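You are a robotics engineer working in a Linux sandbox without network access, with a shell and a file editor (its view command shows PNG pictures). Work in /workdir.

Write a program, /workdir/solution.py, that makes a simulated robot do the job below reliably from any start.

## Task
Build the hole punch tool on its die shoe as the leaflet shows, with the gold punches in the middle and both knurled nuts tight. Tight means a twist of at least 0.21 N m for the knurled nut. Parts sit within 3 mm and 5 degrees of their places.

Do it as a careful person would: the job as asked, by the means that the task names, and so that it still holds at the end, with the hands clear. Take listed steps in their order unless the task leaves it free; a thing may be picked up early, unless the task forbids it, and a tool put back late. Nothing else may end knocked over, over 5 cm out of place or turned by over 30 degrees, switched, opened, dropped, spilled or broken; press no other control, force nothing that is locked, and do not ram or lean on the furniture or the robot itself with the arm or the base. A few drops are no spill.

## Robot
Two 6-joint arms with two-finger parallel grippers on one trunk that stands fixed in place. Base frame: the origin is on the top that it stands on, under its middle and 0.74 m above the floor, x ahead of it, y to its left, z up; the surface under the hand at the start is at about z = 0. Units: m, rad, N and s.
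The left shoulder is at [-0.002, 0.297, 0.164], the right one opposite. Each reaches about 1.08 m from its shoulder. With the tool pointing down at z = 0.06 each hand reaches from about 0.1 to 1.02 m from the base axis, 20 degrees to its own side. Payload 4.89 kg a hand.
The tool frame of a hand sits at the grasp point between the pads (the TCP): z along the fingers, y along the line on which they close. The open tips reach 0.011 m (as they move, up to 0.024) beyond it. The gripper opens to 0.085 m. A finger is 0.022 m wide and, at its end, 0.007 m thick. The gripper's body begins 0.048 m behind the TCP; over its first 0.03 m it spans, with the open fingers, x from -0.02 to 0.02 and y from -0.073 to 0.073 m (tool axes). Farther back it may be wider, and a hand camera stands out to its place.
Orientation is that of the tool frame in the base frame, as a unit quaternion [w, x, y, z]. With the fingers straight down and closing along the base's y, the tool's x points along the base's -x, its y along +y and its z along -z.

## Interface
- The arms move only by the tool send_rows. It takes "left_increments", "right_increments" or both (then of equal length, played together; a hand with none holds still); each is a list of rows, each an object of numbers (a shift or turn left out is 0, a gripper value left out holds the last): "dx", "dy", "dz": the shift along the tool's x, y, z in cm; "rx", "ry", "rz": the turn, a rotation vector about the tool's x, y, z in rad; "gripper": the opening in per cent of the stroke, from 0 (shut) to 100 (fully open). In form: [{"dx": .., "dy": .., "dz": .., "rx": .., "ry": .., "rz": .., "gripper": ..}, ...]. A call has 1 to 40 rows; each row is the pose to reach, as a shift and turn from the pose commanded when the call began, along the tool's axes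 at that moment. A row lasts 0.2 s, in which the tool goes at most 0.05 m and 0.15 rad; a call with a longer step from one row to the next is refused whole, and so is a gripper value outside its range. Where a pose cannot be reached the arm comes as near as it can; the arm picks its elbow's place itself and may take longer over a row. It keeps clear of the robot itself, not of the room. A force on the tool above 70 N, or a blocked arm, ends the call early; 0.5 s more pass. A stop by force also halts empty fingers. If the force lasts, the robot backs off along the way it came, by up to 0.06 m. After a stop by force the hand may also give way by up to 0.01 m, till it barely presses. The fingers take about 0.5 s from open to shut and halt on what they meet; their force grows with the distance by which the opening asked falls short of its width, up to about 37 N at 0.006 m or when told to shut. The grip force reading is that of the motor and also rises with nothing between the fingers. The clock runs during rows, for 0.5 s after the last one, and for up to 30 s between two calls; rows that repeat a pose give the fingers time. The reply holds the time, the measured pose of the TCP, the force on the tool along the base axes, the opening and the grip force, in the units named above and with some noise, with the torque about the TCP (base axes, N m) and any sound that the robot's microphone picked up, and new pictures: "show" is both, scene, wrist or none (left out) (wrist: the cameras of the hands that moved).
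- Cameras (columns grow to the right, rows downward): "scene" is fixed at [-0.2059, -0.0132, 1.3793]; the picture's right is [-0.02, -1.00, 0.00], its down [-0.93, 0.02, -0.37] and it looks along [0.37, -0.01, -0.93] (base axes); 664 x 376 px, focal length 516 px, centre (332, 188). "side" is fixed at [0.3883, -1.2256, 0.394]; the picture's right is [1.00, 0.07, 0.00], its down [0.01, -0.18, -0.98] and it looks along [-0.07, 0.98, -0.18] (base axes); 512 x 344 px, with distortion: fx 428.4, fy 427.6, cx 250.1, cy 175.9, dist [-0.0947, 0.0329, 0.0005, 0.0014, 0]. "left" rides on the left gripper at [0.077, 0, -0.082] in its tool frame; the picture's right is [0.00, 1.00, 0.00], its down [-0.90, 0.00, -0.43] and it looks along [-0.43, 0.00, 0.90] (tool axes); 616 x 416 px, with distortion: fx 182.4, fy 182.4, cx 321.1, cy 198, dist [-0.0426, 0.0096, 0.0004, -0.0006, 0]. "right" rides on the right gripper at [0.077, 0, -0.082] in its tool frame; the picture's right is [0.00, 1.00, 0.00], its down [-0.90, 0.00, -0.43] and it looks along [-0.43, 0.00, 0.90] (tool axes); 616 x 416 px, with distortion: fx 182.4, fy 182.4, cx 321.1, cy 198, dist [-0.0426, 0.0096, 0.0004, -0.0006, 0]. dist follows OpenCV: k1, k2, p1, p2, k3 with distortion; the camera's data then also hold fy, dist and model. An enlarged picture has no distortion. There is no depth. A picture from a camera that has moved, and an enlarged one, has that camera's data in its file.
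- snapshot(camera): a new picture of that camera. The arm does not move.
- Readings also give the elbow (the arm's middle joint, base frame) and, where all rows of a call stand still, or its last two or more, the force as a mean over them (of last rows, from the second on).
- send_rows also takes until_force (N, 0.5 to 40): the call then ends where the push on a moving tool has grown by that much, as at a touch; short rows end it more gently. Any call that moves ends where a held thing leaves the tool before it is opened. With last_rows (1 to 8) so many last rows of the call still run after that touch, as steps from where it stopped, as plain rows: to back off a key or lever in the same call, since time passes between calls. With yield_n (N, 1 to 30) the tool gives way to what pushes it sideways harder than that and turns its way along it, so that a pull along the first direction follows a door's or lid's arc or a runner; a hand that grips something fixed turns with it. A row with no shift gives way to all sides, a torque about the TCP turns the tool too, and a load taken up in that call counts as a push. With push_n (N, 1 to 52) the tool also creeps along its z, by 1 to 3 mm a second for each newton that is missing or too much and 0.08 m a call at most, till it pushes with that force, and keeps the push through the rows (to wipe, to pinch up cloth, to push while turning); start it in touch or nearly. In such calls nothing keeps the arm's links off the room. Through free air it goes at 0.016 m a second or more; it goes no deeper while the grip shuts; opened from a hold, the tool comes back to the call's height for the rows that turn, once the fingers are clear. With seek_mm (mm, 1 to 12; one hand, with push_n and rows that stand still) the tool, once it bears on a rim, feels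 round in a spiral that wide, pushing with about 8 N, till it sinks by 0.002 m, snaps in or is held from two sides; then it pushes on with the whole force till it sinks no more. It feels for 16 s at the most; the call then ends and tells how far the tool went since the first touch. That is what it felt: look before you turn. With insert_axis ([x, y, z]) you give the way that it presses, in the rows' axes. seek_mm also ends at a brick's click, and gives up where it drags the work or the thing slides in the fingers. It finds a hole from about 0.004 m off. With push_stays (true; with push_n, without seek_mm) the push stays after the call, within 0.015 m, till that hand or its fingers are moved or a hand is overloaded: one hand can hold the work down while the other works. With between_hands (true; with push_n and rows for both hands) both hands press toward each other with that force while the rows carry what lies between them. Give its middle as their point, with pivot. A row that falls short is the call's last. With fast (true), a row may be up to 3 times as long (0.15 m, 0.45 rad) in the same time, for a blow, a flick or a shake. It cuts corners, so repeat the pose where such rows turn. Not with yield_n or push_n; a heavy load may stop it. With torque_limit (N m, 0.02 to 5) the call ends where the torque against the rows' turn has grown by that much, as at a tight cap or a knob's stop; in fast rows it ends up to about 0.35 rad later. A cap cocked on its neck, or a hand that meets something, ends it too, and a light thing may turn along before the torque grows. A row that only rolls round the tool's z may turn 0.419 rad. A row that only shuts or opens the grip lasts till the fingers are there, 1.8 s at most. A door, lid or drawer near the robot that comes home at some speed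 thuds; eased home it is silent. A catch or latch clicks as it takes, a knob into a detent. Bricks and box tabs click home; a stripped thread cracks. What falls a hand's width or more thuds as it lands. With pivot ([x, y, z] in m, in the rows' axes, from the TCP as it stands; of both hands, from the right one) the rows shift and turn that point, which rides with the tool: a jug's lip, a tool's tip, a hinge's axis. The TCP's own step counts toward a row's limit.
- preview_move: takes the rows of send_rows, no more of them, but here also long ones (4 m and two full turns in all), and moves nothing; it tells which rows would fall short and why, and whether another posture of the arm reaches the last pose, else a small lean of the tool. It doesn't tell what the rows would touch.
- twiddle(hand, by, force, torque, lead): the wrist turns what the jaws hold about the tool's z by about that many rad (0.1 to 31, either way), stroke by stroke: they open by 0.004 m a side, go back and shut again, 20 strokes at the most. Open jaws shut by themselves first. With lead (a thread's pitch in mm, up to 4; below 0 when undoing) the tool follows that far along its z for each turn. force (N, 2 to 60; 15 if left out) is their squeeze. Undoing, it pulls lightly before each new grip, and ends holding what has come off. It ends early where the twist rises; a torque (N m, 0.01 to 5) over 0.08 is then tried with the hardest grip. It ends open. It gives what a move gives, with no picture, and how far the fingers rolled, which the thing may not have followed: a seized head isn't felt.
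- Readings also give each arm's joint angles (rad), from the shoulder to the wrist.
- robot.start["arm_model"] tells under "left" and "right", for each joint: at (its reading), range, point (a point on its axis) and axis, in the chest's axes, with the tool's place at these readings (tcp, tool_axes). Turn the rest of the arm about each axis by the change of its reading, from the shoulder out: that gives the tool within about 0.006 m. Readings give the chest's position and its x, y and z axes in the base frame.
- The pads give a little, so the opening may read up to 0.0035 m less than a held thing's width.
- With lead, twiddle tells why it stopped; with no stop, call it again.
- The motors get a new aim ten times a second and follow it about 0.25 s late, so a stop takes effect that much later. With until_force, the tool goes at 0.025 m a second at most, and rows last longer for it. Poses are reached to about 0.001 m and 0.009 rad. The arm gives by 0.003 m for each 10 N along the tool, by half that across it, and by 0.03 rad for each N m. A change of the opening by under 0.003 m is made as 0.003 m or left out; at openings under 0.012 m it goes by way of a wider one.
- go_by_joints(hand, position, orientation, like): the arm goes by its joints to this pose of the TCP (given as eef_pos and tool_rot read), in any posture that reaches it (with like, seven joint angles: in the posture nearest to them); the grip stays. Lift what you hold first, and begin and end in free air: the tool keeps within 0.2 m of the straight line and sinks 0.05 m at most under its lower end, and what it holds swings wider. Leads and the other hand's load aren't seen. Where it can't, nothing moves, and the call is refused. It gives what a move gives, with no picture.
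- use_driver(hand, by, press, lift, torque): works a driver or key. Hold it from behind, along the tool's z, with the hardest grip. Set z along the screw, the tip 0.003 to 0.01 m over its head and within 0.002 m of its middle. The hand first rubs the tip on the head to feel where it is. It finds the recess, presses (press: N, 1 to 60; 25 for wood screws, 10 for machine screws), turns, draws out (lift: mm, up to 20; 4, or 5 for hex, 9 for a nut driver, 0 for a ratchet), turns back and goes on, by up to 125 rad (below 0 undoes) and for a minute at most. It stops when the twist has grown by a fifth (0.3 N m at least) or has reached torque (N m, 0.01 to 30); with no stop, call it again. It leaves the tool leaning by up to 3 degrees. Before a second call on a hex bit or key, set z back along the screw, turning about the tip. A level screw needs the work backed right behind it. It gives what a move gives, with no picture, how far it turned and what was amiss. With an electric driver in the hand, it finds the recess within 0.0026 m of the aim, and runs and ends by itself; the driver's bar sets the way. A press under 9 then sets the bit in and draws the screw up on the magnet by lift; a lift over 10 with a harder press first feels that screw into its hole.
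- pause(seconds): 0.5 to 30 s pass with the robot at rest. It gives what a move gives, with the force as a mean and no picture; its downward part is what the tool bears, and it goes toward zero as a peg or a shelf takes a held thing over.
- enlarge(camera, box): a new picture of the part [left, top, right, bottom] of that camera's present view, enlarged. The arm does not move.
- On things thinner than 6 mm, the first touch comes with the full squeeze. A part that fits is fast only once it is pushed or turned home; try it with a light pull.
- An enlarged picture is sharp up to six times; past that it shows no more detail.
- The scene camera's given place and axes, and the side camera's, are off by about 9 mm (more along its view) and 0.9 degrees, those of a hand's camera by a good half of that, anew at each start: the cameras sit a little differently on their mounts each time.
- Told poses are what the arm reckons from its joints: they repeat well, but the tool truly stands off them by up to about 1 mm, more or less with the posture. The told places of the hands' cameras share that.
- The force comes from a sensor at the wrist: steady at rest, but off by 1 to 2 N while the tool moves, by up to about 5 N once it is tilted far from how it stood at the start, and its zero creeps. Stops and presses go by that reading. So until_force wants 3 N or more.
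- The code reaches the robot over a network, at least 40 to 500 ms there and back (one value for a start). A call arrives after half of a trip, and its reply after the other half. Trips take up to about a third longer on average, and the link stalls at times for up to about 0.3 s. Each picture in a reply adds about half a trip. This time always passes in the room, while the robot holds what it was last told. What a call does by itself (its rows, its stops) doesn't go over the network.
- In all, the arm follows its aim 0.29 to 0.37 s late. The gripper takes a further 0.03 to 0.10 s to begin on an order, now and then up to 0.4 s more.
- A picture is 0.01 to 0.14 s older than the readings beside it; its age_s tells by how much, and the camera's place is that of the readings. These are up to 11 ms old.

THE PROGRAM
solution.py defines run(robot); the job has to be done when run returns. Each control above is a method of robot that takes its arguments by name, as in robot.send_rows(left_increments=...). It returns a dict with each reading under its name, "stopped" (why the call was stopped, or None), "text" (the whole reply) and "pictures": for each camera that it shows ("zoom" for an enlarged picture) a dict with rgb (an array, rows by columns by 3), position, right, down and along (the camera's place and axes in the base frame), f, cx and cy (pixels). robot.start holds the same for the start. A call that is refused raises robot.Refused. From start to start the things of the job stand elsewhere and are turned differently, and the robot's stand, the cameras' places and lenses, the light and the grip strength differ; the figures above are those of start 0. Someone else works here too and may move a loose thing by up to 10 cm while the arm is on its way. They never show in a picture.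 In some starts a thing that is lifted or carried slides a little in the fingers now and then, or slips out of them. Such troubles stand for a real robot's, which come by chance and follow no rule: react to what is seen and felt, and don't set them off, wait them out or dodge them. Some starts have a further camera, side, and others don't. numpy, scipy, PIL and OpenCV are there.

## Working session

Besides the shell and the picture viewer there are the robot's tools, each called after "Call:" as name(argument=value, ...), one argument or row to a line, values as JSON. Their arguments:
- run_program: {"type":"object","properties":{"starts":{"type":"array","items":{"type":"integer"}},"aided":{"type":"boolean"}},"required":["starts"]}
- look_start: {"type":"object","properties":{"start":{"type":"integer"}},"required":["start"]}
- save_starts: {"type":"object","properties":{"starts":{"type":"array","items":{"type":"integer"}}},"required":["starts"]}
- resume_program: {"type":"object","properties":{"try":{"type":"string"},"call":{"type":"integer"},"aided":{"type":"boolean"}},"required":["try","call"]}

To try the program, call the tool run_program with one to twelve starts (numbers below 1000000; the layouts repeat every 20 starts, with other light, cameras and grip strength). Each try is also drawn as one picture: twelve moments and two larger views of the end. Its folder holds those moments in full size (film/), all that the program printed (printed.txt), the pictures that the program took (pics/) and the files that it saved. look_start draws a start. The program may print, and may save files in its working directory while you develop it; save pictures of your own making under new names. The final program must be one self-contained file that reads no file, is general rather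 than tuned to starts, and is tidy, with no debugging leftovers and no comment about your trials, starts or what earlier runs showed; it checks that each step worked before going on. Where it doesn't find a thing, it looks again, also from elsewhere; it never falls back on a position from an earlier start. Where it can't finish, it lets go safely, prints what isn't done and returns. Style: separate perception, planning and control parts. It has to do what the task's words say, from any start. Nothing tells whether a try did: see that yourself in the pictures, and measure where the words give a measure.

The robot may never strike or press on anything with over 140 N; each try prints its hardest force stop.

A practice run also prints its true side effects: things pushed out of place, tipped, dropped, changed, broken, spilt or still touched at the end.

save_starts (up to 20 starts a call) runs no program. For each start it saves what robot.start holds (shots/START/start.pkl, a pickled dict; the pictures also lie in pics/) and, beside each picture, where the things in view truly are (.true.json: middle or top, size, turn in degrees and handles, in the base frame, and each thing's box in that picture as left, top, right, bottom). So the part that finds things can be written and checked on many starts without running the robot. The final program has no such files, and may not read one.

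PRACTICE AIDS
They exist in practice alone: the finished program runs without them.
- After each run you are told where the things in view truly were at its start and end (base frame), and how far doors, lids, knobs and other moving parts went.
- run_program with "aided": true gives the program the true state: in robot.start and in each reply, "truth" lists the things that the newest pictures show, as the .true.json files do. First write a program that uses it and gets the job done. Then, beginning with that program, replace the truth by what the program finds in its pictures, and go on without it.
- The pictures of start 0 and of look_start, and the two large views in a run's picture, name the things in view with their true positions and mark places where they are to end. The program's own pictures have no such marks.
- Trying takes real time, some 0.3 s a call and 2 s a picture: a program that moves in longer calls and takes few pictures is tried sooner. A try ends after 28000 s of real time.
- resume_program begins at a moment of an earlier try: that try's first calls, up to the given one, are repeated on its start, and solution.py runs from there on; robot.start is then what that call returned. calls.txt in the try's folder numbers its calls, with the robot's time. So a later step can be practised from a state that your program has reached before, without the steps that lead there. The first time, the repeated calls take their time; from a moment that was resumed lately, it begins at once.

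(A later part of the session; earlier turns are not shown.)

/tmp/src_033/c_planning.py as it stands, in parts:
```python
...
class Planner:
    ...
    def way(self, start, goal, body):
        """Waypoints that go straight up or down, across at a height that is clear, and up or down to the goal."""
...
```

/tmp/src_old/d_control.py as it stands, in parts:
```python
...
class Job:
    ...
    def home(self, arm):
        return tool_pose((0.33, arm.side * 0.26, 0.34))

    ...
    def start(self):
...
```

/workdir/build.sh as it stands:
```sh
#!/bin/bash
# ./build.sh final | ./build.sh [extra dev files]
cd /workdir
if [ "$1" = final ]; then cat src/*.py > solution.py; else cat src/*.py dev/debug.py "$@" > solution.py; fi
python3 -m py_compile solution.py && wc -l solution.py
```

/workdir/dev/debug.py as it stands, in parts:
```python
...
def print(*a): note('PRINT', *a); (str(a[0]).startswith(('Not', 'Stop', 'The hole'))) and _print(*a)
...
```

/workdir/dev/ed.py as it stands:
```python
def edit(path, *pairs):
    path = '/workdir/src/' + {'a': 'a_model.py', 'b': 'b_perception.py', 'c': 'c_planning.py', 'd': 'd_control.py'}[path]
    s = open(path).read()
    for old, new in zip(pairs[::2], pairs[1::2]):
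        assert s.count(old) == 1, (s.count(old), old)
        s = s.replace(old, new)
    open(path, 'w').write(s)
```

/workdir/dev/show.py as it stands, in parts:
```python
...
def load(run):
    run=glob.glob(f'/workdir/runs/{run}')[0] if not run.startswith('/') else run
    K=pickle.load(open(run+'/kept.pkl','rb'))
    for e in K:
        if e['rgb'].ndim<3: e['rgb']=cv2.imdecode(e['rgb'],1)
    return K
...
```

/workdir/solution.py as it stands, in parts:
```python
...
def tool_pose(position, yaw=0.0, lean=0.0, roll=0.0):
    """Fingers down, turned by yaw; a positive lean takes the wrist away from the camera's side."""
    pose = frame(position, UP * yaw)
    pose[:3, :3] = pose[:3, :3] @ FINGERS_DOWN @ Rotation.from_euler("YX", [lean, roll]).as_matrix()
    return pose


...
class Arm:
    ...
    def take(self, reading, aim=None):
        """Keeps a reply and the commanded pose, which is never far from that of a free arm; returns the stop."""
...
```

```bash
cd /workdir/dev && python3 - <<'E'
from ed import edit
edit('c', '''"""Places where the part rests on the table at this tilt, or just above them where the fingers are in the way."""''',
 '''"""Places where the part rests on the table at this tilt, or just above if the fingers are in the way."""''')
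edit('d', '''            self.take(self.robot.go_by_joints(hand=self.hand, position=self.home[:3, 3].tolist(),
                                              orientation=[w, x, y, z], like=self.robot.start[self.hand + "_joint angles"]))
''', '''            self.take(self.robot.go_by_joints(hand=self.hand, position=self.home[:3, 3].tolist(),
                                              orientation=[w, x, y, z], like=posture))
''', '''        x, y, z, w = Rotation.from_matrix(self.home[:3, :3]).as_quat().tolist()
''', '''        x, y, z, w = Rotation.from_matrix(self.home[:3, :3]).as_quat().tolist()
        posture = self.robot.start[self.hand + "_joint angles"]
''',
'''        for x, y, z, yaw in ((0.33, 0.12, 0.32, 90), (0.46, 0.34, 0.36, 0), (0.24, 0.10, 0.34, -70), (0.44, 0.36, 0.36, 110)):
''', '''        for x, y, z, yaw in LOOKOUTS:
''',
'''                for yaw, aside, height in ((0, 0, 0.30), (1, 0.06, 0.32), (1, 0.06, 0.225), (0, 0, 0.225), (-1, -0.06, 0.225)):
                    tool = tool_pose((0, 0, 0), -arm.side * yaw * np.pi / 2)
''', '''                for aside, height, yaw in SHOE_VIEWS:
                    tool = tool_pose((0, 0, 0), -arm.side * np.radians(yaw))
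''',
'''STEPS_PER_SEAT = 12
''', '''STEPS_PER_SEAT = 12

# Where an arm looks from, with y toward its own side and the yaw in degrees toward the other arm: the tool's
# x, y, z and yaw for the table, and the camera's y, z and yaw over the shoe.
LOOKOUTS = ((0.33, 0.12, 0.32, 90), (0.46, 0.34, 0.36, 0), (0.24, 0.10, 0.34, -70), (0.44, 0.36, 0.36, 110))
SHOE_VIEWS = ((0, 0.30, 0), (0.06, 0.32, 90), (0.06, 0.225, 90), (0, 0.225, 0), (-0.06, 0.225, -90))
''')
E
cd /workdir; printf '\n\n' >> src/c_planning.py; ./build.sh final; grep -n -B3 "^# Control" solution.py; awk 'length>120' solution.py; ls shots/0 shots/0/pics
python3 - <<'E'
import cv2,json,numpy as np,glob
tiles=[]
for s in range(20):
    f=glob.glob(f'/workdir/shots/{s}/pics/*scene.png')[0]
    im=cv2.imread(f); j=json.load(open(f.replace('.png','.true.json')))
    if s==0: print(str(j)[:600])
    break
E
```

```text
1720 solution.py
1128-
1129-
1130-# =============================================================================
1131:# Control
shots/0:
pics
start.pkl

shots/0/pics:
000_left.json
000_left.png
000_left.true.json
000_right.json
000_right.png
000_right.true.json
000_scene.json
000_scene.png
000_scene.true.json
000_side.json
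000_side.png
000_side.true.json
{'time_s': 0.0, 'things': [{'name': 'black die plate', 'centre': [0.174, 0.135, 0.006], 'size': [0.088, 0.05, 0.012], 'yaw': -75.0, 'tilt': 0, 'foot_top_z': [0.0, 0.012], 'box': [259, 228, 295, 254]}, {'name': 'silver guide plate', 'centre': [0.304, 0.244, 0.006], 'size': [0.156, 0.044, 0.012], 'yaw': -110.0, 'tilt': 0, 'foot_top_z': [0.0, 0.012], 'box': [211, 183, 268, 213]}, {'name': 'blue head plate', 'centre': [0.405, 0.237, 0.005], 'size': [0.156, 0.036, 0.01], 'yaw': -104.0, 'tilt': 0, 'foot_top_z': [0.0, 0.01], 'box': [216, 154, 270, 177]}, {'name': 'thin black punch', 'centre': [0.402,
```

```bash
cd /workdir; python3 - <<'E'
import cv2,json,numpy as np,glob
tiles=[]
for s in range(20):
    f=glob.glob(f'/workdir/shots/{s}/pics/*scene.png')[0]
    im=cv2.imread(f); j=json.load(open(f.replace('.png','.true.json')))
    b=[t['box'] for t in j['things'] if 'leaflet' in t['name']]
    if not b: print(s,'none'); continue
    l,t,r,bt=b[0]
    tiles.append(cv2.resize(im[max(t,0):bt,max(l,0):r],(400,190),interpolation=cv2.INTER_CUBIC))
while len(tiles)%4: tiles.append(tiles[0]*0)
cv2.imwrite('pics/leaflets.png',np.vstack([np.hstack(tiles[i:i+4]) for i in range(0,len(tiles),4)]))
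E
```

```text
(no output)
```

View /workdir/pics/leaflets.png

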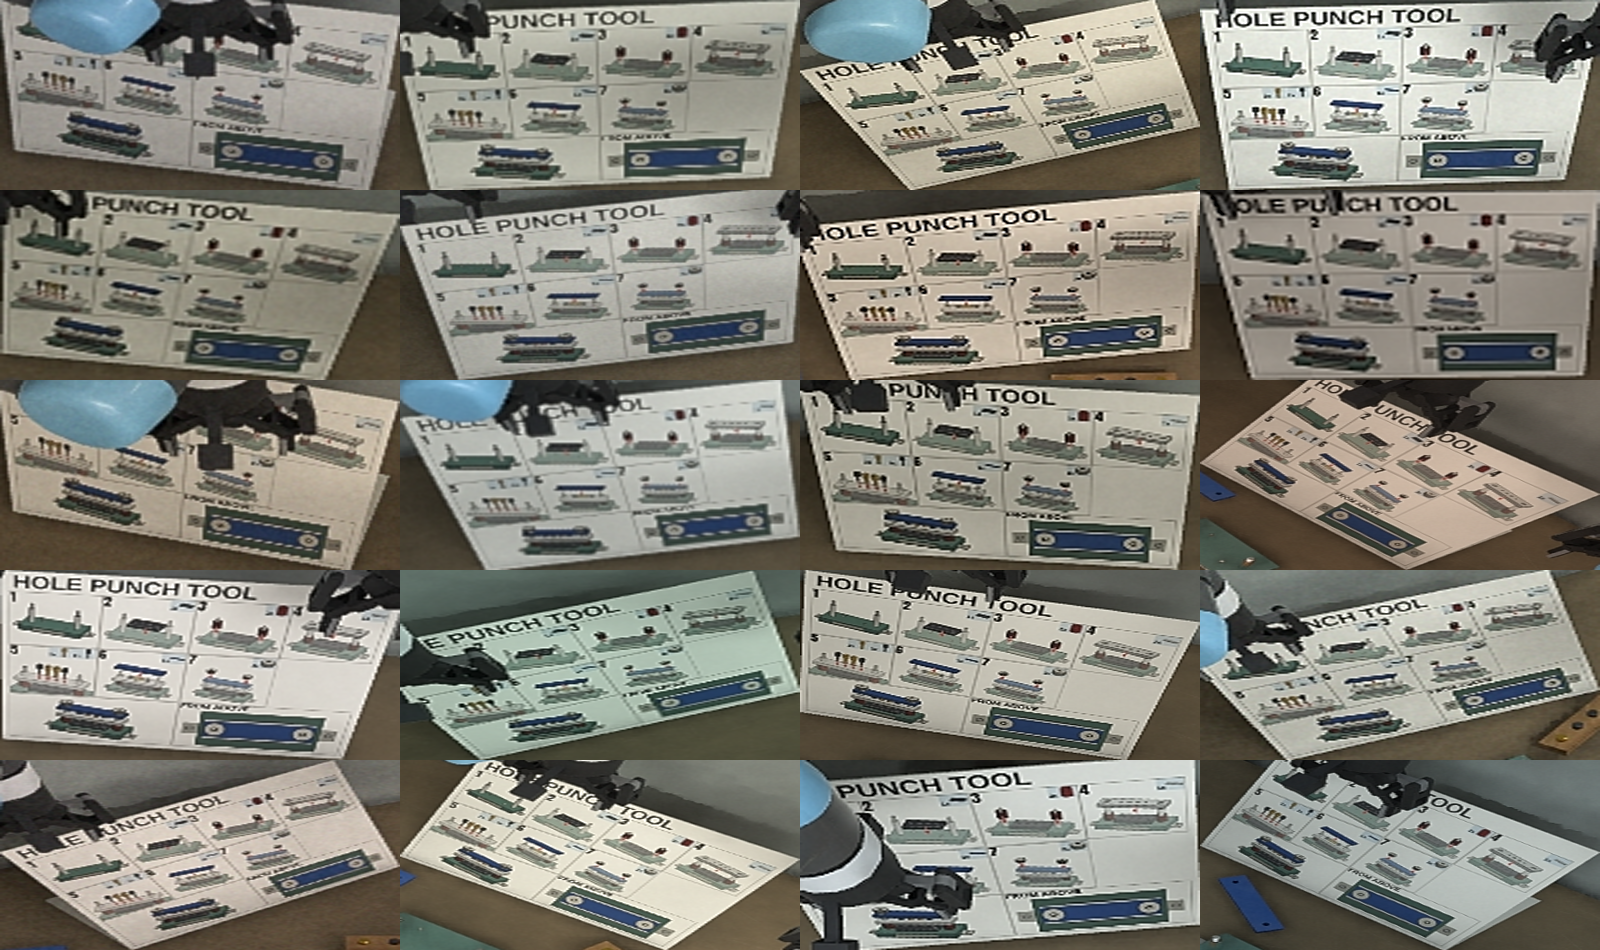

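```bash
cd /workdir; ./build.sh
```

```text
1790 solution.py
```

Call:
run_program(
  starts=[200,201,202,203,204,205,206,207,208,209],
)

```text
start 200: the program ran to its end; ended at 771 s after 265 calls; force stops 0; side effects: none; picture: runs/034_start200/film.png
truly, at the start (base frame, m): black die plate middle [0.174, 0.135, 0.006], turned -75.0 degrees; silver guide plate middle [0.304, 0.244, 0.006], turned -110.0 degrees; blue head plate middle [0.405, 0.237, 0.005], turned -104.0 degrees; thin black punch middle [0.402, -0.221, 0.024], turned -60.0 degrees; thick gold punch middle [0.439, -0.283, 0.024], turned -60.0 degrees; thick gold punch middle [0.384, -0.19, 0.024], turned -60.0 degrees; thin black punch middle [0.421, -0.252, 0.024], turned -60.0 degrees; red die spring middle [0.244, -0.057, 0.023], turned -61.0 degrees; red die spring middle [0.279, -0.12, 0.023], turned -61.0 degrees; knurled nut middle [0.197, -0.083, 0.017], turned -61.0 degrees; knurled nut middle [0.231, -0.146, 0.017], turned -61.0 degrees; leaflet middle [0.604, 0.099, 0.133], turned -102.0 degrees
truly, at the end (base frame, m): black die plate middle [0.33, 0.02, 0.026], turned -90.0 degrees; silver guide plate middle [0.33, 0.02, 0.056], turned -90.0 degrees; blue head plate middle [0.33, 0.02, 0.082], turned -90.0 degrees; thin black punch middle [0.33, 0.049, 0.056], turned -59.0 degrees; thick gold punch middle [0.331, 0.03, 0.056], turned -59.0 degrees; thick gold punch middle [0.33, 0.011, 0.056], turned -59.0 degrees; thin black punch middle [0.33, -0.008, 0.056], turned -59.0 degrees; red die spring middle [0.33, -0.042, 0.035], turned -66.0 degrees; red die spring middle [0.33, 0.082, 0.035], turned -67.0 degrees; knurled nut middle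 [0.33, 0.082, 0.095], turned -76.0 degrees; knurled nut middle [0.33, -0.042, 0.095], turned -79.0 degrees; punch block middle [0.411, -0.236, 0.015], turned -59.0 degrees; parts board middle [0.238, -0.101, 0.011], turned -61.0 degrees; leaflet middle [0.604, 0.099, 0.133], turned -102.0 degrees
The hole punch tool is built and both nuts are tight.

start 201: the program ran to its end; ended at 1028 s after 478 calls; force stops 0; side effects: none; picture: runs/034_start201/film.png
truly, at the start (base frame, m): black die plate middle [0.215, 0.185, 0.006], turned -106.0 degrees; silver guide plate middle [0.32, 0.259, 0.006], turned -99.0 degrees; blue head plate middle [0.486, 0.267, 0.005], turned -82.0 degrees; thin black punch middle [0.367, -0.165, 0.024], turned -89.0 degrees; thick gold punch middle [0.367, -0.237, 0.024], turned -89.0 degrees; thick gold punch middle [0.366, -0.129, 0.024], turned -89.0 degrees; thin black punch middle [0.367, -0.201, 0.024], turned -89.0 degrees; red die spring middle [0.244, -0.203, 0.023], turned -64.0 degrees; red die spring middle [0.276, -0.267, 0.023], turned -64.0 degrees; knurled nut middle [0.195, -0.227, 0.017], turned -64.0 degrees; knurled nut middle [0.227, -0.291, 0.017], turned -64.0 degrees; leaflet middle [0.586, -0.111, 0.133], turned -91.0 degrees; punch block middle [0.367, -0.183, 0.015], turned -89.0 degrees; parts board middle [0.237, -0.247, 0.011], turned -64.0 degrees
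truly, at the end (base frame, m): black die plate middle [0.33, 0.02, 0.026], turned -90.0 degrees; silver guide plate middle [0.33, 0.019, 0.056], turned -90.0 degrees; blue head plate middle [0.33, 0.02, 0.082], turned -90.0 degrees; thin black punch middle [0.33, 0.048, 0.056], turned -76.0 degrees; thick gold punch middle [0.33, 0.01, 0.056], turned -89.0 degrees; thick gold punch middle [0.33, 0.029, 0.056], turned -89.0 degrees; thin black punch middle [0.33, -0.009, 0.056], turned -89.0 degrees; red die spring middle [0.33, -0.042, 0.035], turned -66.0 degrees; red die spring middle [0.329, 0.082, 0.035], turned -157.0 degrees; knurled nut middle [0.33, -0.042, 0.095], turned 176.0 degrees; knurled nut middle [0.33, 0.082, 0.095], turned -66.0 degrees; punch block middle [0.366, -0.183, 0.015], turned -89.0 degrees; parts board middle [0.237, -0.247, 0.011], turned -64.0 degrees; leaflet middle [0.586, -0.111, 0.133], turned -91.0 degrees
The hole punch tool is built and both nuts are tight.

start 202: the program ran to its end; ended at 740 s after 262 calls; force stops 0; side effects: none; picture: runs/034_start202/film.png
truly, at the start (base frame, m): black die plate middle [0.22, 0.132, 0.006], turned -83.0 degrees; silver guide plate middle [0.309, 0.267, 0.006], turned -84.0 degrees; blue head plate middle [0.419, 0.209, 0.005], turned -103.0 degrees; thin black punch middle [0.458, -0.206, 0.024], turned -56.0 degrees; thick gold punch middle [0.498, -0.266, 0.024], turned -56.0 degrees; thick gold punch middle [0.438, -0.176, 0.024], turned -56.0 degrees; thin black punch middle [0.478, -0.236, 0.024], turned -56.0 degrees; red die spring middle [0.202, -0.102, 0.023], turned -123.0 degrees; red die spring middle [0.163, -0.163, 0.023], turned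 -123.0 degrees; knurled nut middle [0.157, -0.073, 0.017], turned -123.0 degrees; knurled nut middle [0.118, -0.133, 0.017], turned -123.0 degrees; leaflet middle [0.594, 0.091, 0.133], turned -93.0 degrees; punch block middle [0.468, -0.221, 0.015], turned -56.0 degrees
truly, at the end (base frame, m): black die plate middle [0.33, 0.02, 0.026], turned -90.0 degrees; silver guide plate middle [0.33, 0.02, 0.056], turned -90.0 degrees; blue head plate middle [0.33, 0.02, 0.082], turned -90.0 degrees; thin black punch middle [0.33, 0.048, 0.056], turned -56.0 degrees; thick gold punch middle [0.33, 0.01, 0.056], turned -56.0 degrees; thick gold punch middle [0.33, 0.029, 0.056], turned -56.0 degrees; thin black punch middle [0.33, -0.009, 0.056], turned -56.0 degrees; red die spring middle [0.33, 0.082, 0.035], turned -113.0 degrees; red die spring middle [0.33, -0.042, 0.035], turned -114.0 degrees; knurled nut middle [0.33, 0.082, 0.095], turned -149.0 degrees; knurled nut middle [0.33, -0.042, 0.095], turned -145.0 degrees; punch block middle [0.467, -0.221, 0.015], turned -57.0 degrees; leaflet middle [0.594, 0.091, 0.133], turned -93.0 degrees; parts board middle [0.161, -0.118, 0.011], turned -123.0 degrees
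The hole punch tool is built and both nuts are tight.

start 203: the program ran to its end; ended at 719 s after 275 calls; force stops 0; side effects: none; picture: runs/034_start203/film.png
truly, at the start (base frame, m): black die plate middle [0.188, 0.223, 0.006], turned -89.0 degrees; silver guide plate middle [0.33, 0.258, 0.006], turned -82.0 degrees; blue head plate middle [0.402, 0.228, 0.005], turned -88.0 degrees; thin black punch middle [0.387, -0.145, 0.024], turned -97.0 degrees; thick gold punch middle [0.378, -0.217, 0.024], turned -97.0 degrees; thick gold punch middle [0.392, -0.11, 0.024], turned -97.0 degrees; thin black punch middle [0.383, -0.181, 0.024], turned -97.0 degrees; red die spring middle [0.227, -0.085, 0.023], turned -56.0 degrees; red die spring middle [0.267, -0.145, 0.023], turned -56.0 degrees; knurled nut middle [0.183, -0.115, 0.017], turned -56.0 degrees; knurled nut middle [0.223, -0.175, 0.017], turned -56.0 degrees; leaflet middle [0.591, -0.051, 0.133], turned -85.0 degrees; punch block middle [0.385, -0.163, 0.015], turned -97.0 degrees
truly, at the end (base frame, m): black die plate middle [0.33, 0.02, 0.026], turned -90.0 degrees; silver guide plate middle [0.33, 0.019, 0.056], turned -90.0 degrees; blue head plate middle [0.33, 0.02, 0.082], turned -90.0 degrees; thin black punch middle [0.33, 0.048, 0.056], turned -97.0 degrees; thick gold punch middle [0.33, 0.01, 0.056], turned -98.0 degrees; thick gold punch middle [0.33, 0.029, 0.056], turned -97.0 degrees; thin black punch middle [0.33, -0.009, 0.056], turned -97.0 degrees; red die spring middle [0.33, -0.043, 0.035], turned -58.0 degrees; red die spring middle [0.33, 0.081, 0.035], turned -57.0 degrees; knurled nut middle [0.33, -0.042, 0.095], turned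 -79.0 degrees; knurled nut middle [0.33, 0.082, 0.095], turned -79.0 degrees; punch block middle [0.385, -0.163, 0.015], turned -97.0 degrees; parts board middle [0.226, -0.13, 0.011], turned -56.0 degrees; leaflet middle [0.591, -0.051, 0.133], turned -85.0 degrees
The hole punch tool is built and both nuts are tight.

start 204: the program ran to its end; ended at 826 s after 398 calls; force stops 0; side effects: none; picture: runs/034_start204/film.png
truly, at the start (base frame, m): black die plate middle [0.199, 0.26, 0.006], turned -112.0 degrees; silver guide plate middle [0.282, 0.281, 0.006], turned -90.0 degrees; blue head plate middle [0.415, 0.193, 0.005], turned -72.0 degrees; thin black punch middle [0.309, -0.229, 0.024], turned -76.0 degrees; thick gold punch middle [0.327, -0.299, 0.024], turned -76.0 degrees; thick gold punch middle [0.3, -0.194, 0.024], turned -76.0 degrees; thin black punch middle [0.318, -0.264, 0.024], turned -76.0 degrees; red die spring middle [0.192, -0.134, 0.023], turned -68.0 degrees; red die spring middle [0.218, -0.201, 0.023], turned -68.0 degrees; knurled nut middle [0.141, -0.154, 0.017], turned -68.0 degrees; knurled nut middle [0.168, -0.221, 0.017], turned -68.0 degrees; leaflet middle [0.602, -0.064, 0.133], turned -95.0 degrees; punch block middle [0.314, -0.246, 0.015], turned -76.0 degrees
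truly, at the end (base frame, m): black die plate middle [0.33, 0.02, 0.026], turned -90.0 degrees; silver guide plate middle [0.33, 0.02, 0.056], turned -90.0 degrees; blue head plate middle [0.33, 0.019, 0.082], turned -90.0 degrees; thin black punch middle [0.329, -0.009, 0.056], turned -76.0 degrees; thick gold punch middle [0.33, 0.029, 0.056], turned -75.0 degrees; thick gold punch middle [0.33, 0.01, 0.056], turned -76.0 degrees; thin black punch middle [0.33, 0.048, 0.056], turned -75.0 degrees; red die spring middle [0.33, -0.042, 0.035], turned -68.0 degrees; red die spring middle [0.329, 0.082, 0.035], turned -68.0 degrees; knurled nut middle [0.33, 0.082, 0.095], turned -102.0 degrees; knurled nut middle [0.33, -0.042, 0.095], turned -79.0 degrees; punch block middle [0.313, -0.247, 0.015], turned -76.0 degrees; parts board middle [0.18, -0.177, 0.011], turned -68.0 degrees; leaflet middle [0.602, -0.064, 0.133], turned -95.0 degrees
The hole punch tool is built and both nuts are tight.

start 205: the program ran to its end; ended at 1028 s after 344 calls; force stops 0; side effects: none; picture: runs/034_start205/film.png
truly, at the start (base frame, m): black die plate middle [0.215, 0.218, 0.006], turned -70.0 degrees; silver guide plate middle [0.3, 0.28, 0.006], turned -83.0 degrees; blue head plate middle [0.406, 0.301, 0.005], turned -66.0 degrees; thin black punch middle [0.309, -0.179, 0.024], turned -86.0 degrees; thick gold punch middle [0.315, -0.25, 0.024], turned -86.0 degrees; thick gold punch middle [0.306, -0.143, 0.024], turned -86.0 degrees; thin black punch middle [0.312, -0.214, 0.024], turned -86.0 degrees; red die spring middle [0.16, -0.075, 0.023], turned -64.0 degrees; red die spring middle [0.192, -0.14, 0.023], turned -64.0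 degrees; knurled nut middle [0.112, -0.1, 0.017], turned -64.0 degrees; knurled nut middle [0.144, -0.164, 0.017], turned -64.0 degrees; leaflet middle [0.572, -0.029, 0.133], turned -84.0 degrees
truly, at the end (base frame, m): black die plate middle [0.33, 0.02, 0.026], turned -90.0 degrees; silver guide plate middle [0.33, 0.019, 0.056], turned -90.0 degrees; blue head plate middle [0.33, 0.019, 0.082], turned -90.0 degrees; thin black punch middle [0.33, -0.009, 0.056], turned -85.0 degrees; thick gold punch middle [0.33, 0.01, 0.056], turned -85.0 degrees; thick gold punch middle [0.331, 0.029, 0.056], turned -77.0 degrees; thin black punch middle [0.331, 0.048, 0.056], turned -85.0 degrees; red die spring middle [0.329, -0.042, 0.035], turned -66.0 degrees; red die spring middle [0.33, 0.081, 0.035], turned -69.0 degrees; knurled nut middle [0.33, -0.042, 0.095], turned -90.0 degrees; knurled nut middle [0.33, 0.082, 0.095], turned -98.0 degrees; punch block middle [0.31, -0.196, 0.015], turned -85.0 degrees; parts board middle [0.153, -0.119, 0.011], turned -63.0 degrees; leaflet middle [0.572, -0.029, 0.133], turned -84.0 degrees
The hole punch tool is built and both nuts are tight.

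start 206: the program ran to its end; ended at 749 s after 272 calls; force stops 0; side effects: none; picture: runs/034_start206/film.png
truly, at the start (base frame, m): black die plate middle [0.145, 0.15, 0.006], turned -70.0 degrees; silver guide plate middle [0.304, 0.248, 0.006], turned -75.0 degrees; blue head plate middle [0.471, 0.269, 0.005], turned -83.0 degrees; thin black punch middle [0.423, -0.169, 0.024], turned -94.0 degrees; thick gold punch middle [0.418, -0.241, 0.024], turned -94.0 degrees; thick gold punch middle [0.425, -0.133, 0.024], turned -94.0 degrees; thin black punch middle [0.421, -0.205, 0.024], turned -94.0 degrees; red die spring middle [0.337, -0.163, 0.023], turned -95.0 degrees; red die spring middle [0.332, -0.235, 0.023], turned -95.0 degrees; knurled nut middle [0.284, -0.158, 0.017], turned -95.0 degrees; knurled nut middle [0.278, -0.23, 0.017], turned -95.0 degrees; leaflet middle [0.576, -0.076, 0.133], turned -87.0 degrees; punch block middle [0.422, -0.187, 0.015], turned -94.0 degrees
truly, at the end (base frame, m): black die plate middle [0.33, 0.02, 0.026], turned -90.0 degrees; silver guide plate middle [0.331, 0.019, 0.056], turned -90.0 degrees; blue head plate middle [0.33, 0.02, 0.082], turned -90.0 degrees; thin black punch middle [0.33, 0.048, 0.056], turned -94.0 degrees; thick gold punch middle [0.331, 0.029, 0.056], turned -94.0 degrees; thick gold punch middle [0.331, 0.01, 0.056], turned -94.0 degrees; thin black punch middle [0.331, -0.009, 0.056], turned -94.0 degrees; red die spring middle [0.331, -0.042, 0.035], turned -95.0 degrees; red die spring middle [0.33, 0.082, 0.035], turned -95.0 degrees; knurled nut middle [0.33, 0.082, 0.095], turned -116.0 degrees; knurled nut middle [0.33, -0.042, 0.095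], turned -120.0 degrees; parts board middle [0.309, -0.197, 0.011], turned -95.0 degrees; punch block middle [0.422, -0.187, 0.015], turned -94.0 degrees; leaflet middle [0.576, -0.076, 0.133], turned -87.0 degrees
The hole punch tool is built and both nuts are tight.

start 207: the program ran to its end; ended at 787 s after 306 calls; force stops 0; side effects: none; picture: runs/034_start207/film.png
truly, at the start (base frame, m): black die plate middle [0.22, 0.234, 0.006], turned -98.0 degrees; silver guide plate middle [0.321, 0.26, 0.006], turned -112.0 degrees; blue head plate middle [0.453, 0.28, 0.005], turned -102.0 degrees; thin black punch middle [0.4, -0.231, 0.024], turned -71.0 degrees; thick gold punch middle [0.424, -0.299, 0.024], turned -71.0 degrees; thick gold punch middle [0.388, -0.197, 0.024], turned -71.0 degrees; thin black punch middle [0.412, -0.265, 0.024], turned -71.0 degrees; red die spring middle [0.181, -0.134, 0.023], turned -56.0 degrees; knurled nut middle [0.137, -0.164, 0.017], turned -56.0 degrees; knurled nut middle [0.177, -0.224, 0.017], turned -56.0 degrees; leaflet middle [0.617, 0.04, 0.133], turned -94.0 degrees; punch block middle [0.406, -0.248, 0.015], turned -71.0 degrees
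truly, at the end (base frame, m): black die plate middle [0.33, 0.02, 0.026], turned -90.0 degrees; silver guide plate middle [0.33, 0.019, 0.056], turned -90.0 degrees; blue head plate middle [0.33, 0.019, 0.082], turned -90.0 degrees; thin black punch middle [0.33, -0.009, 0.056], turned -72.0 degrees; thick gold punch middle [0.329, 0.009, 0.056], turned -72.0 degrees; thick gold punch middle [0.33, 0.028, 0.056], turned -72.0 degrees; thin black punch middle [0.33, 0.048, 0.056], turned -73.0 degrees; red die spring middle [0.33, -0.042, 0.035], turned -57.0 degrees; knurled nut middle [0.33, 0.082, 0.095], turned -76.0 degrees; knurled nut middle [0.33, -0.042, 0.095], turned -63.0 degrees; punch block middle [0.404, -0.248, 0.015], turned -70.0 degrees; parts board middle [0.18, -0.178, 0.011], turned -56.0 degrees; leaflet middle [0.617, 0.04, 0.133], turned -94.0 degrees
The hole punch tool is built and both nuts are tight.

start 208: the program ran to its end; ended at 855 s after 327 calls; force stops 0; side effects: none; picture: runs/034_start208/film.png
truly, at the start (base frame, m): black die plate middle [0.223, 0.171, 0.006], turned -118.0 degrees; silver guide plate middle [0.332, 0.239, 0.006], turned -85.0 degrees; blue head plate middle [0.4, 0.21, 0.005], turned -87.0 degrees; thin black punch middle [0.412, -0.198, 0.024], turned -115.0 degrees; thick gold punch middle [0.382, -0.263, 0.024], turned -115.0 degrees; thick gold punch middle [0.427, -0.165, 0.024], turned -115.0 degrees; thin black punch middle [0.397, -0.231, 0.024], turned -115.0 degrees; red die spring middle [0.208, -0.17, 0.023], turned -117.0 degrees; red die spring middle [0.176, -0.234, 0.023], turned -117.0 degrees; knurled nut middle [0.16, -0.145, 0.017], turned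 -117.0 degrees; knurled nut middle [0.127, -0.21, 0.017], turned -117.0 degrees; leaflet middle [0.608, 0.148, 0.133], turned -107.0 degrees; punch block middle [0.405, -0.214, 0.015], turned -115.0 degrees
truly, at the end (base frame, m): black die plate middle [0.33, 0.02, 0.026], turned -90.0 degrees; silver guide plate middle [0.33, 0.02, 0.056], turned -90.0 degrees; blue head plate middle [0.33, 0.02, 0.082], turned -90.0 degrees; thin black punch middle [0.33, 0.049, 0.056], turned -115.0 degrees; thick gold punch middle [0.33, 0.029, 0.056], turned -114.0 degrees; thick gold punch middle [0.33, 0.011, 0.056], turned -115.0 degrees; thin black punch middle [0.33, -0.008, 0.056], turned -114.0 degrees; red die spring middle [0.33, -0.042, 0.035], turned -112.0 degrees; red die spring middle [0.33, 0.082, 0.035], turned -166.0 degrees; knurled nut middle [0.33, -0.042, 0.095], turned -137.0 degrees; knurled nut middle [0.33, 0.082, 0.095], turned -122.0 degrees; punch block middle [0.405, -0.214, 0.015], turned -115.0 degrees; parts board middle [0.168, -0.19, 0.011], turned -117.0 degrees; leaflet middle [0.608, 0.148, 0.133], turned -107.0 degrees
The hole punch tool is built and both nuts are tight.

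start 209: the program ran to its end; ended at 778 s after 300 calls; force stops 0; side effects: none; picture: runs/034_start209/film.png
truly, at the start (base frame, m): black die plate middle [0.153, 0.186, 0.006], turned -108.0 degrees; silver guide plate middle [0.319, 0.229, 0.006], turned -61.0 degrees; blue head plate middle [0.445, 0.264, 0.005], turned -91.0 degrees; thin black punch middle [0.426, -0.166, 0.024], turned -80.0 degrees; thick gold punch middle [0.438, -0.237, 0.024], turned -80.0 degrees; thick gold punch middle [0.42, -0.131, 0.024], turned -80.0 degrees; thin black punch middle [0.432, -0.201, 0.024], turned -80.0 degrees; red die spring middle [0.283, -0.207, 0.023], turned -91.0 degrees; red die spring middle [0.282, -0.279, 0.023], turned -91.0 degrees; knurled nut middle [0.229, -0.206, 0.017], turned -91.0 degrees; knurled nut middle [0.228, -0.278, 0.017], turned -91.0 degrees; leaflet middle [0.611, 0.105, 0.133], turned -89.0 degrees; punch block middle [0.429, -0.184, 0.015], turned -80.0 degrees; parts board middle [0.257, -0.243, 0.011], turned -91.0 degrees
truly, at the end (base frame, m): black die plate middle [0.33, 0.02, 0.026], turned -90.0 degrees; silver guide plate middle [0.33, 0.02, 0.056], turned -90.0 degrees; blue head plate middle [0.33, 0.02, 0.082], turned -90.0 degrees; thin black punch middle [0.33, -0.009, 0.056], turned -79.0 degrees; thick gold punch middle [0.331, 0.01, 0.056], turned -79.0 degrees; thick gold punch middle [0.331, 0.029, 0.056], turned -79.0 degrees; thin black punch middle [0.331, 0.049, 0.056], turned -80.0 degrees; red die spring middle [0.33, -0.041, 0.035], turned -91.0 degrees; red die spring middle [0.331, 0.082, 0.035], turned 179.0 degrees; knurled nut middle [0.33, -0.042, 0.095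], turned -110.0 degrees; knurled nut middle [0.33, 0.082, 0.095], turned -67.0 degrees; parts board middle [0.257, -0.243, 0.011], turned -91.0 degrees; punch block middle [0.43, -0.184, 0.015], turned -81.0 degrees; leaflet middle [0.611, 0.105, 0.133], turned -89.0 degrees
The hole punch tool is built and both nuts are tight.
```

```bash
cd /workdir; python3 dev/stat.py 034 | cut -c1-150 | head -70; grep -h "twist" runs/034_start*/notes.txt | grep True | cut -c1-100 | awk '{print $3, $6, $NF}' | tr '\n' ';'
```

```text
034_start200 OK grip 40.20 seeks 2
  right spring #29 check_grasp [0.  0.  2.6] q 0.86
034_start201 OK grip 30.80 seeks 2
  | grasp [90. 11.5 0. ] w 30/54 | to table [ 240. -100. 8.5] [90. 11.5 -0. ]
  slip at |  [239.6 -99.7  73.5] [-0.5  0.9 -0.9] w 0.0
 PRINT The right nut: it slipped out of the fingers
 #77 solved 3 of 3 nut [179.9 -84.1   8.5] tilt 180 yaw -89 q 0.61
  | grasp [120. -37.2 -0. ] w 30/54 | to table [ 240. -100. 15.4] [90. 52.8 0. ]
  right nut #81 confirm [ 0.1 -0.   0. ] q 0.01
 PRINT The right nut: it is not where it was
 #86 solved 3 of 3 nut [232.1 -87.9   8.5] tilt 180 yaw -178 q 0.60
  | grasp [105. -37.2 -0. ] w 30/54 | to table [ 240. -100. 15.4] [90. 52.8 0. ]
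  right nut #90 confirm [-0.5  3.   0. ] q 0.42
 PRINT The right nut: it has been moved
 #95 solved 3 of 3 nut [231.9 -87.9   8.5] tilt 180 yaw -176 q 0.58
  | grasp [135. -37.2 -0. ] w 30/54 | to table [ 240. -100. 15.4] [90. 52.8 0. ]
  right nut #99 confirm [-1.2  1.5  0. ] q 0.49
  right nut #100 check_grasp [-0.   0.   0.3] q 0.54
 #103 solved 3 of 3 nut [ 241.1 -100.9   14.8] tilt 90 yaw 164 q 0.64
  | grasp [ 78.8 -35.8 -18.6] w 30/54 | to table [ 240. -100. 14.5] [90. 53.1 -0. ]
  right nut #106 confirm [-0.1  0.7  0. ] q 0.53
  right nut #107 confirm [-0.5  1.6  0. ] q 0.49
  right nut #108 check_grasp [-0.  2.  0.] q 0.53
  right nut #110 confirm [2.6 0.6 0. ] q 0.95
  right nut #113 check_grasp [ 0.  -0.  -2.9] q 0.85
  | grasp [75. 20.1 -0. ] w 30/54 | to table [ 240. -100. 8.5] [90. 20.1 -0. ]
  left nut #117 check_grasp [-0.  -0.  -0.2] q 0.52
034_start202 OK grip 28.60 seeks 2
  right gold punch #45 check_grasp [-0. -0. -0.] q 0.49
  left gold punch #50 check_grasp [0. 0. 0.] q 0.54
  right black punch #56 verify [-0.1 -0.  -0.8] q 0.53
  head plate #65 check_grasp [ 0.2  0.2 -2.1] q 0.62
034_start203 OK grip 37.00 seeks 2
  right spring #27 confirm [1.3 2.1 0. ] q 0.9
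  left spring #32 confirm [1.4 2.1 0. ] q 0.92
034_start204 OK grip 39.40 seeks 2
  | grasp [-111.8 28.6 -0. ] w 50/74 | to table [200. 120. 6.] [-90. 28.6 -0. ]
  die plate #29 check_grasp [-0.1 -0.1 -5.6] q 0.88
  right gold punch #49 check_grasp [-0.   0.   0.1] q 0.53
  left gold punch #54 check_grasp [ 0.   0.  -0.2] q 0.52
  head plate #69 check_grasp [ 0. -0. -3.] q 0.95
  | grasp [75. 11.5 -0. ] w 30/54 | to table [ 380. -160. 8.5] [90. 11.5 -0. ]
  slip at |  [ 141.  -153.8   81.5] [ 0.1  0.2 -0.2] w 0.0
 PRINT The left nut: it slipped out of the fingers
 #86 solved 3 of 3 nut [ 137.4 -154.6   16.5] tilt 0 yaw -16 q 0.85
034_start205 OK grip 23.20 seeks 2
  slip at |  [405.1 300.4  70.5] [-0.7 -0.1 -0.4] w 0.0
 PRINT The head plate: it slipped out of the fingers
 #66 solved 3 of 3 head plate [404.6 300.1   5. ] tilt 0 yaw -66 q 0.85
  slip at |  [405.  300.1  69.7] [-0.6  0.5  0. ] w 0.0
 PRINT The head plate: it slipped out of the fingers
 #73 solved 3 of 3 head plate [403.6 299.9   5. ] tilt 0 yaw 119 q 0.83
 PRINT The left nut: it did not come tight
 #94 solved 3 of 3 nut [330.   81.9  94.5] tilt 0 yaw 12 q 0.94
034_start206 OK grip 41.90 seeks 2
  right gold punch #45 check_grasp [-0. -0. -0.] q 0.54
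034_start207 OK grip 33.00 seeks 2
  right gold punch #45 check_grasp [ 0.  -0.  -0.1] q 0.52
  right gold punch #46 verify [-0.1 -0.  -1. ] q 0.53
  left gold punch #50 check_grasp [-0.  -0.  -0.1] q 0.49
  | grasp [75. 11.5 -0. ] w 30/54 | to table [ 300. -140. 8.5] [90. 11.5 -0. ]
034_start208 OK grip 20.10 seeks 2
  right spring #30 check_grasp [-0.   0.  -2.9] q 0.88
  slip at |  [ 176.4 -231.4   95.9] [0.1 0.1 0. ] w 0.0
 PRINT The left spring: it slipped out of the fingers
 #38 solved 3 of 3 spring [ 173.9 -233.1   22.2] tilt 0 yaw 164 q 0.91
  | grasp [75. 11.5 -0. ] w 30/54 | to table [ 340. -160. 8.5] [90. 11.5 -0. ]
  left nut #88 check_grasp [ 0.   0.  -2.9] q 1.0
034_start209 OK grip 35.00 seeks 2
  right gold punch #46 verify [ 0.1 -0.   0.1] q 0.47
0.30 3.26 116.8];0.30 3.26 115.4];0.30 2.20 118.5];0.30 3.16 115.6];0.30 2.29 116.4];0.30 3.18 115.1];0.30 3.16 113.2];0.30 3.18 116.8];0.30 3.16 ];0.30 3.16 115.5];0.30 4.35 115.4];0.28 0.28 111.6];0.30 2.29 116.3];0.30 2.27 ];0.30 2.25 115.7];0.30 3.18 114.9];0.28 3.51 114.7];0.28 0.14 115.2];0.30 2.29 111.9];0.30 3.18 115.5];
```

View /workdir/runs/034_start207/film.png

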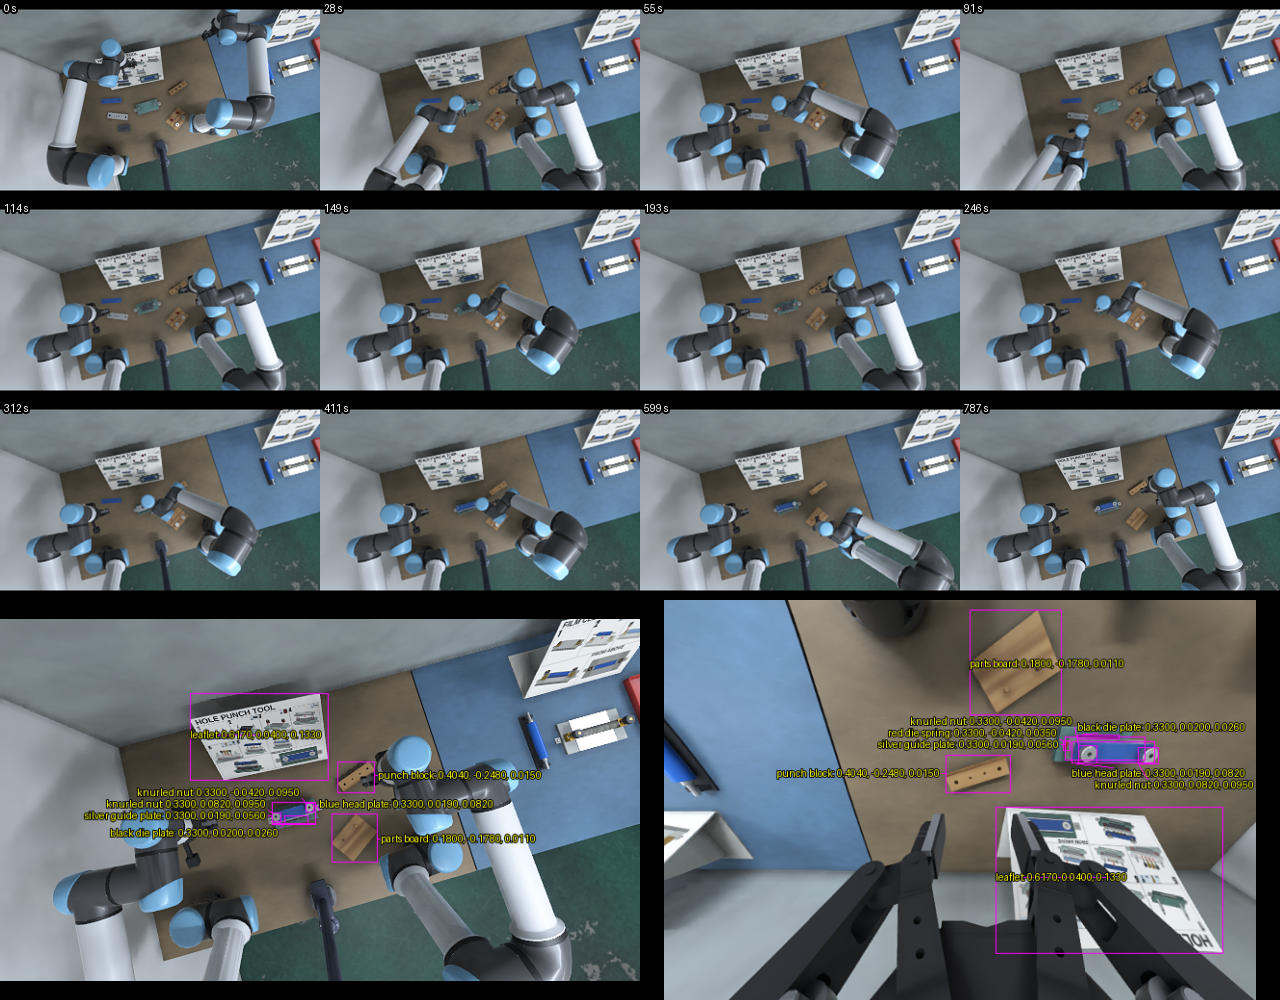

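```bash
cd /workdir; sed -n '/^right nut/,$p' runs/034_start205/notes.txt | cut -c1-170; echo; sed -n '/^right nut/,$p' runs/034_start208/notes.txt | grep -E "twist|stop|nut " | cut -c1-170
```

```text
right nut 454.10 cpu 10.29
  move nut [112.7 -99.5  16.5] tilt 0 yaw 0 q 0.83 | grasp [90.  0. -0.] w 30/54 | to seat [329.8 -41.8  94.5] [90.  0. -0.]
    #81 confirm shift [-0.8  0.6  0. ] turn [0. 0. 0.] q 0.98
    #82 confirm shift [-0.3  0.1  0. ] turn [0. 0. 0.] q 0.96
    gripped 29.9 [-0.8  0.7  0.7] 22.80
    #83 check_grasp shift [-0.  -0.  -0.8] turn [ 0. -0.  0.] q 0.95
    #84 check_grasp shift [0.  0.  0.1] turn [-0. -0.  0.] q 0.95
      stop feel  the force on the tool changed by as much as was |  [330.3 -42.4 124.1] [-0.6  0.7  1.2] w 29.2
    left [ 0.5 -0.6  9. ] True
      stop seek  it sank and bears again, or is held from two si |  [330.  -42.3 123.6] [0.2 0.4 1.1] w 29.2
    seek True [330.  -42.3 123.6] [': [-0.0002, 0.0001, -0.0005]'] 486.40 
    twist 9.5 0.30 False rolled 19.20 [330.2 -41.7 119.9]
    twist 5.8 0.30 False rolled 15.71 [330.2 -41.6 116.8]
      stop twist the twist at the wrist rose to the torque asked  |  [330.1 -41.7 115.4] [-0.7  0.6  0.5] w 44.9
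    twist 2.7 0.30 True rolled 4.35 [330.1 -41.7 115.4]
    #85 verify shift [ 0.3 -0.2  1.6] turn [ 0.  0. -0.] q 0.90
left nut 664.20 cpu 10.89
  move nut [ 144.5 -164.    16.5] tilt 0 yaw 0 q 0.90 | grasp [60.  0. -0.] w 30/54 | to seat [330.4  82.2  94.5] [45.  0. -0.]
    #86 confirm shift [-0.3  0.6  0. ] turn [0. 0. 0.] q 0.99
    #87 confirm shift [-0.1  0.3  0. ] turn [0. 0. 0.] q 0.99
    gripped 29.9 [-0.3  0.1  1.2] 23.00
    #88 check_grasp shift [ 0.  -0.  -0.8] turn [ 0. -0. -0.] q 0.96
    #89 check_grasp shift [-0. -0.  0.] turn [0. 0. 0.] q 0.85
      stop feel  the force on the tool changed by as much as was |  [330.5  82.4 123.9] [-0.6  0.5  1. ] w 29.9
    left [0.1 0.2 8.7] True
      stop seek  it sank and bears again, or is held from two si |  [331.5  84.1 120.1] [ 0.4 -0.3  0.5] w 29.7
    seek True [331.5  84.1 120.1] ['h: [0.0012, 0.0016, -0.0036]'] 705.30 
    twist 5.9 0.30 False rolled 18.33 [330.2  83.  115. ]
    twist 0.8 0.30 False rolled 4.00 [330.1  82.4 114.2]
    twist -0.0 0.30 False rolled 4.00 [329.8  82.3 113.4]
    twist -0.8 0.28 False rolled 4.00 [330.1  82.6 112.6]
    twist -1.6 0.26 False rolled 4.00 [330.2  82.6 111.1]
PRINT The left nut: it did not come tight
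  stock punch block [ 310.5 -197.4   15. ] tilt 0 yaw -86 q 0.88
  stock parts board [ 153.6 -119.5    4. ] tilt 0 yaw -64 q 0.85
left nut 872.80 cpu 11.97
    #93 blobs nut [[365.0, 169.0]]
    #94 solved 3 of 3 nut [330.   81.9  94.5] tilt 0 yaw 12 q 0.94
    twist 1.2 0.30 False rolled 5.93 [330.1  81.7 113.7]
    twist 0.3 0.30 False rolled 4.00 [329.8  81.3 113.3]
    twist -0.1 0.30 False rolled 4.00 [331.2  82.6 112.9]
      stop twist the twist at the wrist rose to the torque asked  |  [330.8  81.3 111.6] [-0.8  0.   0.2] w 45.3
    twist -0.5 0.28 True rolled 0.28 [330.8  81.3 111.6]
    #97 verify shift [-0.  -0.1  2.2] turn [0. 0. 0.] q 0.92
PRINT The hole punch tool is built and both nuts are tight.

right nut 385.50 cpu 9.01
  move nut [ 160.7 -144.6   16.5] tilt 0 yaw 0 q 0.90 | grasp [90.  0. -0.] w 30/54 | to seat [329.5 -41.9  94.5] [90.  0. -0.]
      stop feel  the force on the tool changed by as much as was |  [329.7 -42.  123.4] [-0.3 -0.6  1. ] w 30.1
      stop seek  it sank and bears again, or is held from two si |  [329.7 -40.9 122.6] [ 0.5 -1.   1. ] w 29.6
    twist 9.5 0.30 False rolled 19.20 [329.9 -42.1 117.8]
    twist 4.7 0.30 False rolled 15.71 [330.  -42.1 114.3]
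    twist 1.2 0.30 False rolled 6.27 [330.  -41.9 113.8]
      stop twist the twist at the wrist rose to the torque asked  |  [329.8 -41.6 114.7] [-0.4 -0.4  0.1] w 46.1
    twist 0.7 0.28 True rolled 3.51 [329.8 -41.6 114.7]
left nut 632.10 cpu 9.50
  move nut [ 128.3 -208.8   16.5] tilt 0 yaw 0 q 0.90 | grasp [75.  11.5 -0. ] w 30/54 | to table [ 340.  -160.     8.5] [90.  11.5 -0. ]
      stop feel  the force on the tool changed by as much as was |  [ 339.8 -158.3   30.1] [-0.7 -0.3  0.5] w 29.1
left nut 656.70 cpu 10.17
  move nut [ 340.  -160.     8.5] tilt 0 yaw 15 q 1.00 | grasp [90.  0. -0.] w 30/54 | to seat [329.8  82.1  94.5] [90.  0. -0.]
      stop feel  the force on the tool changed by as much as was |  [329.7  82.1 125.4] [-0.8 -0.1  0.3] w 28.8
      stop seek  it sank and bears again, or is held from two si |  [329.6  81.8 125.2] [-0.3  0.7  0.4] w 28.8
    twist 9.0 0.30 False rolled 19.02 [329.1  81.9 121. ]
    twist 4.8 0.30 False rolled 15.71 [329.3  81.9 115.6]
    twist -0.6 0.30 False rolled 4.00 [329.5  81.8 115.1]
      stop twist the twist at the wrist rose to the torque asked  |  [329.7  81.9 115.2] [-0.5 -0.5 -0.6] w 45.6
    twist -1.1 0.28 True rolled 0.14 [329.7  81.9 115.2]
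```

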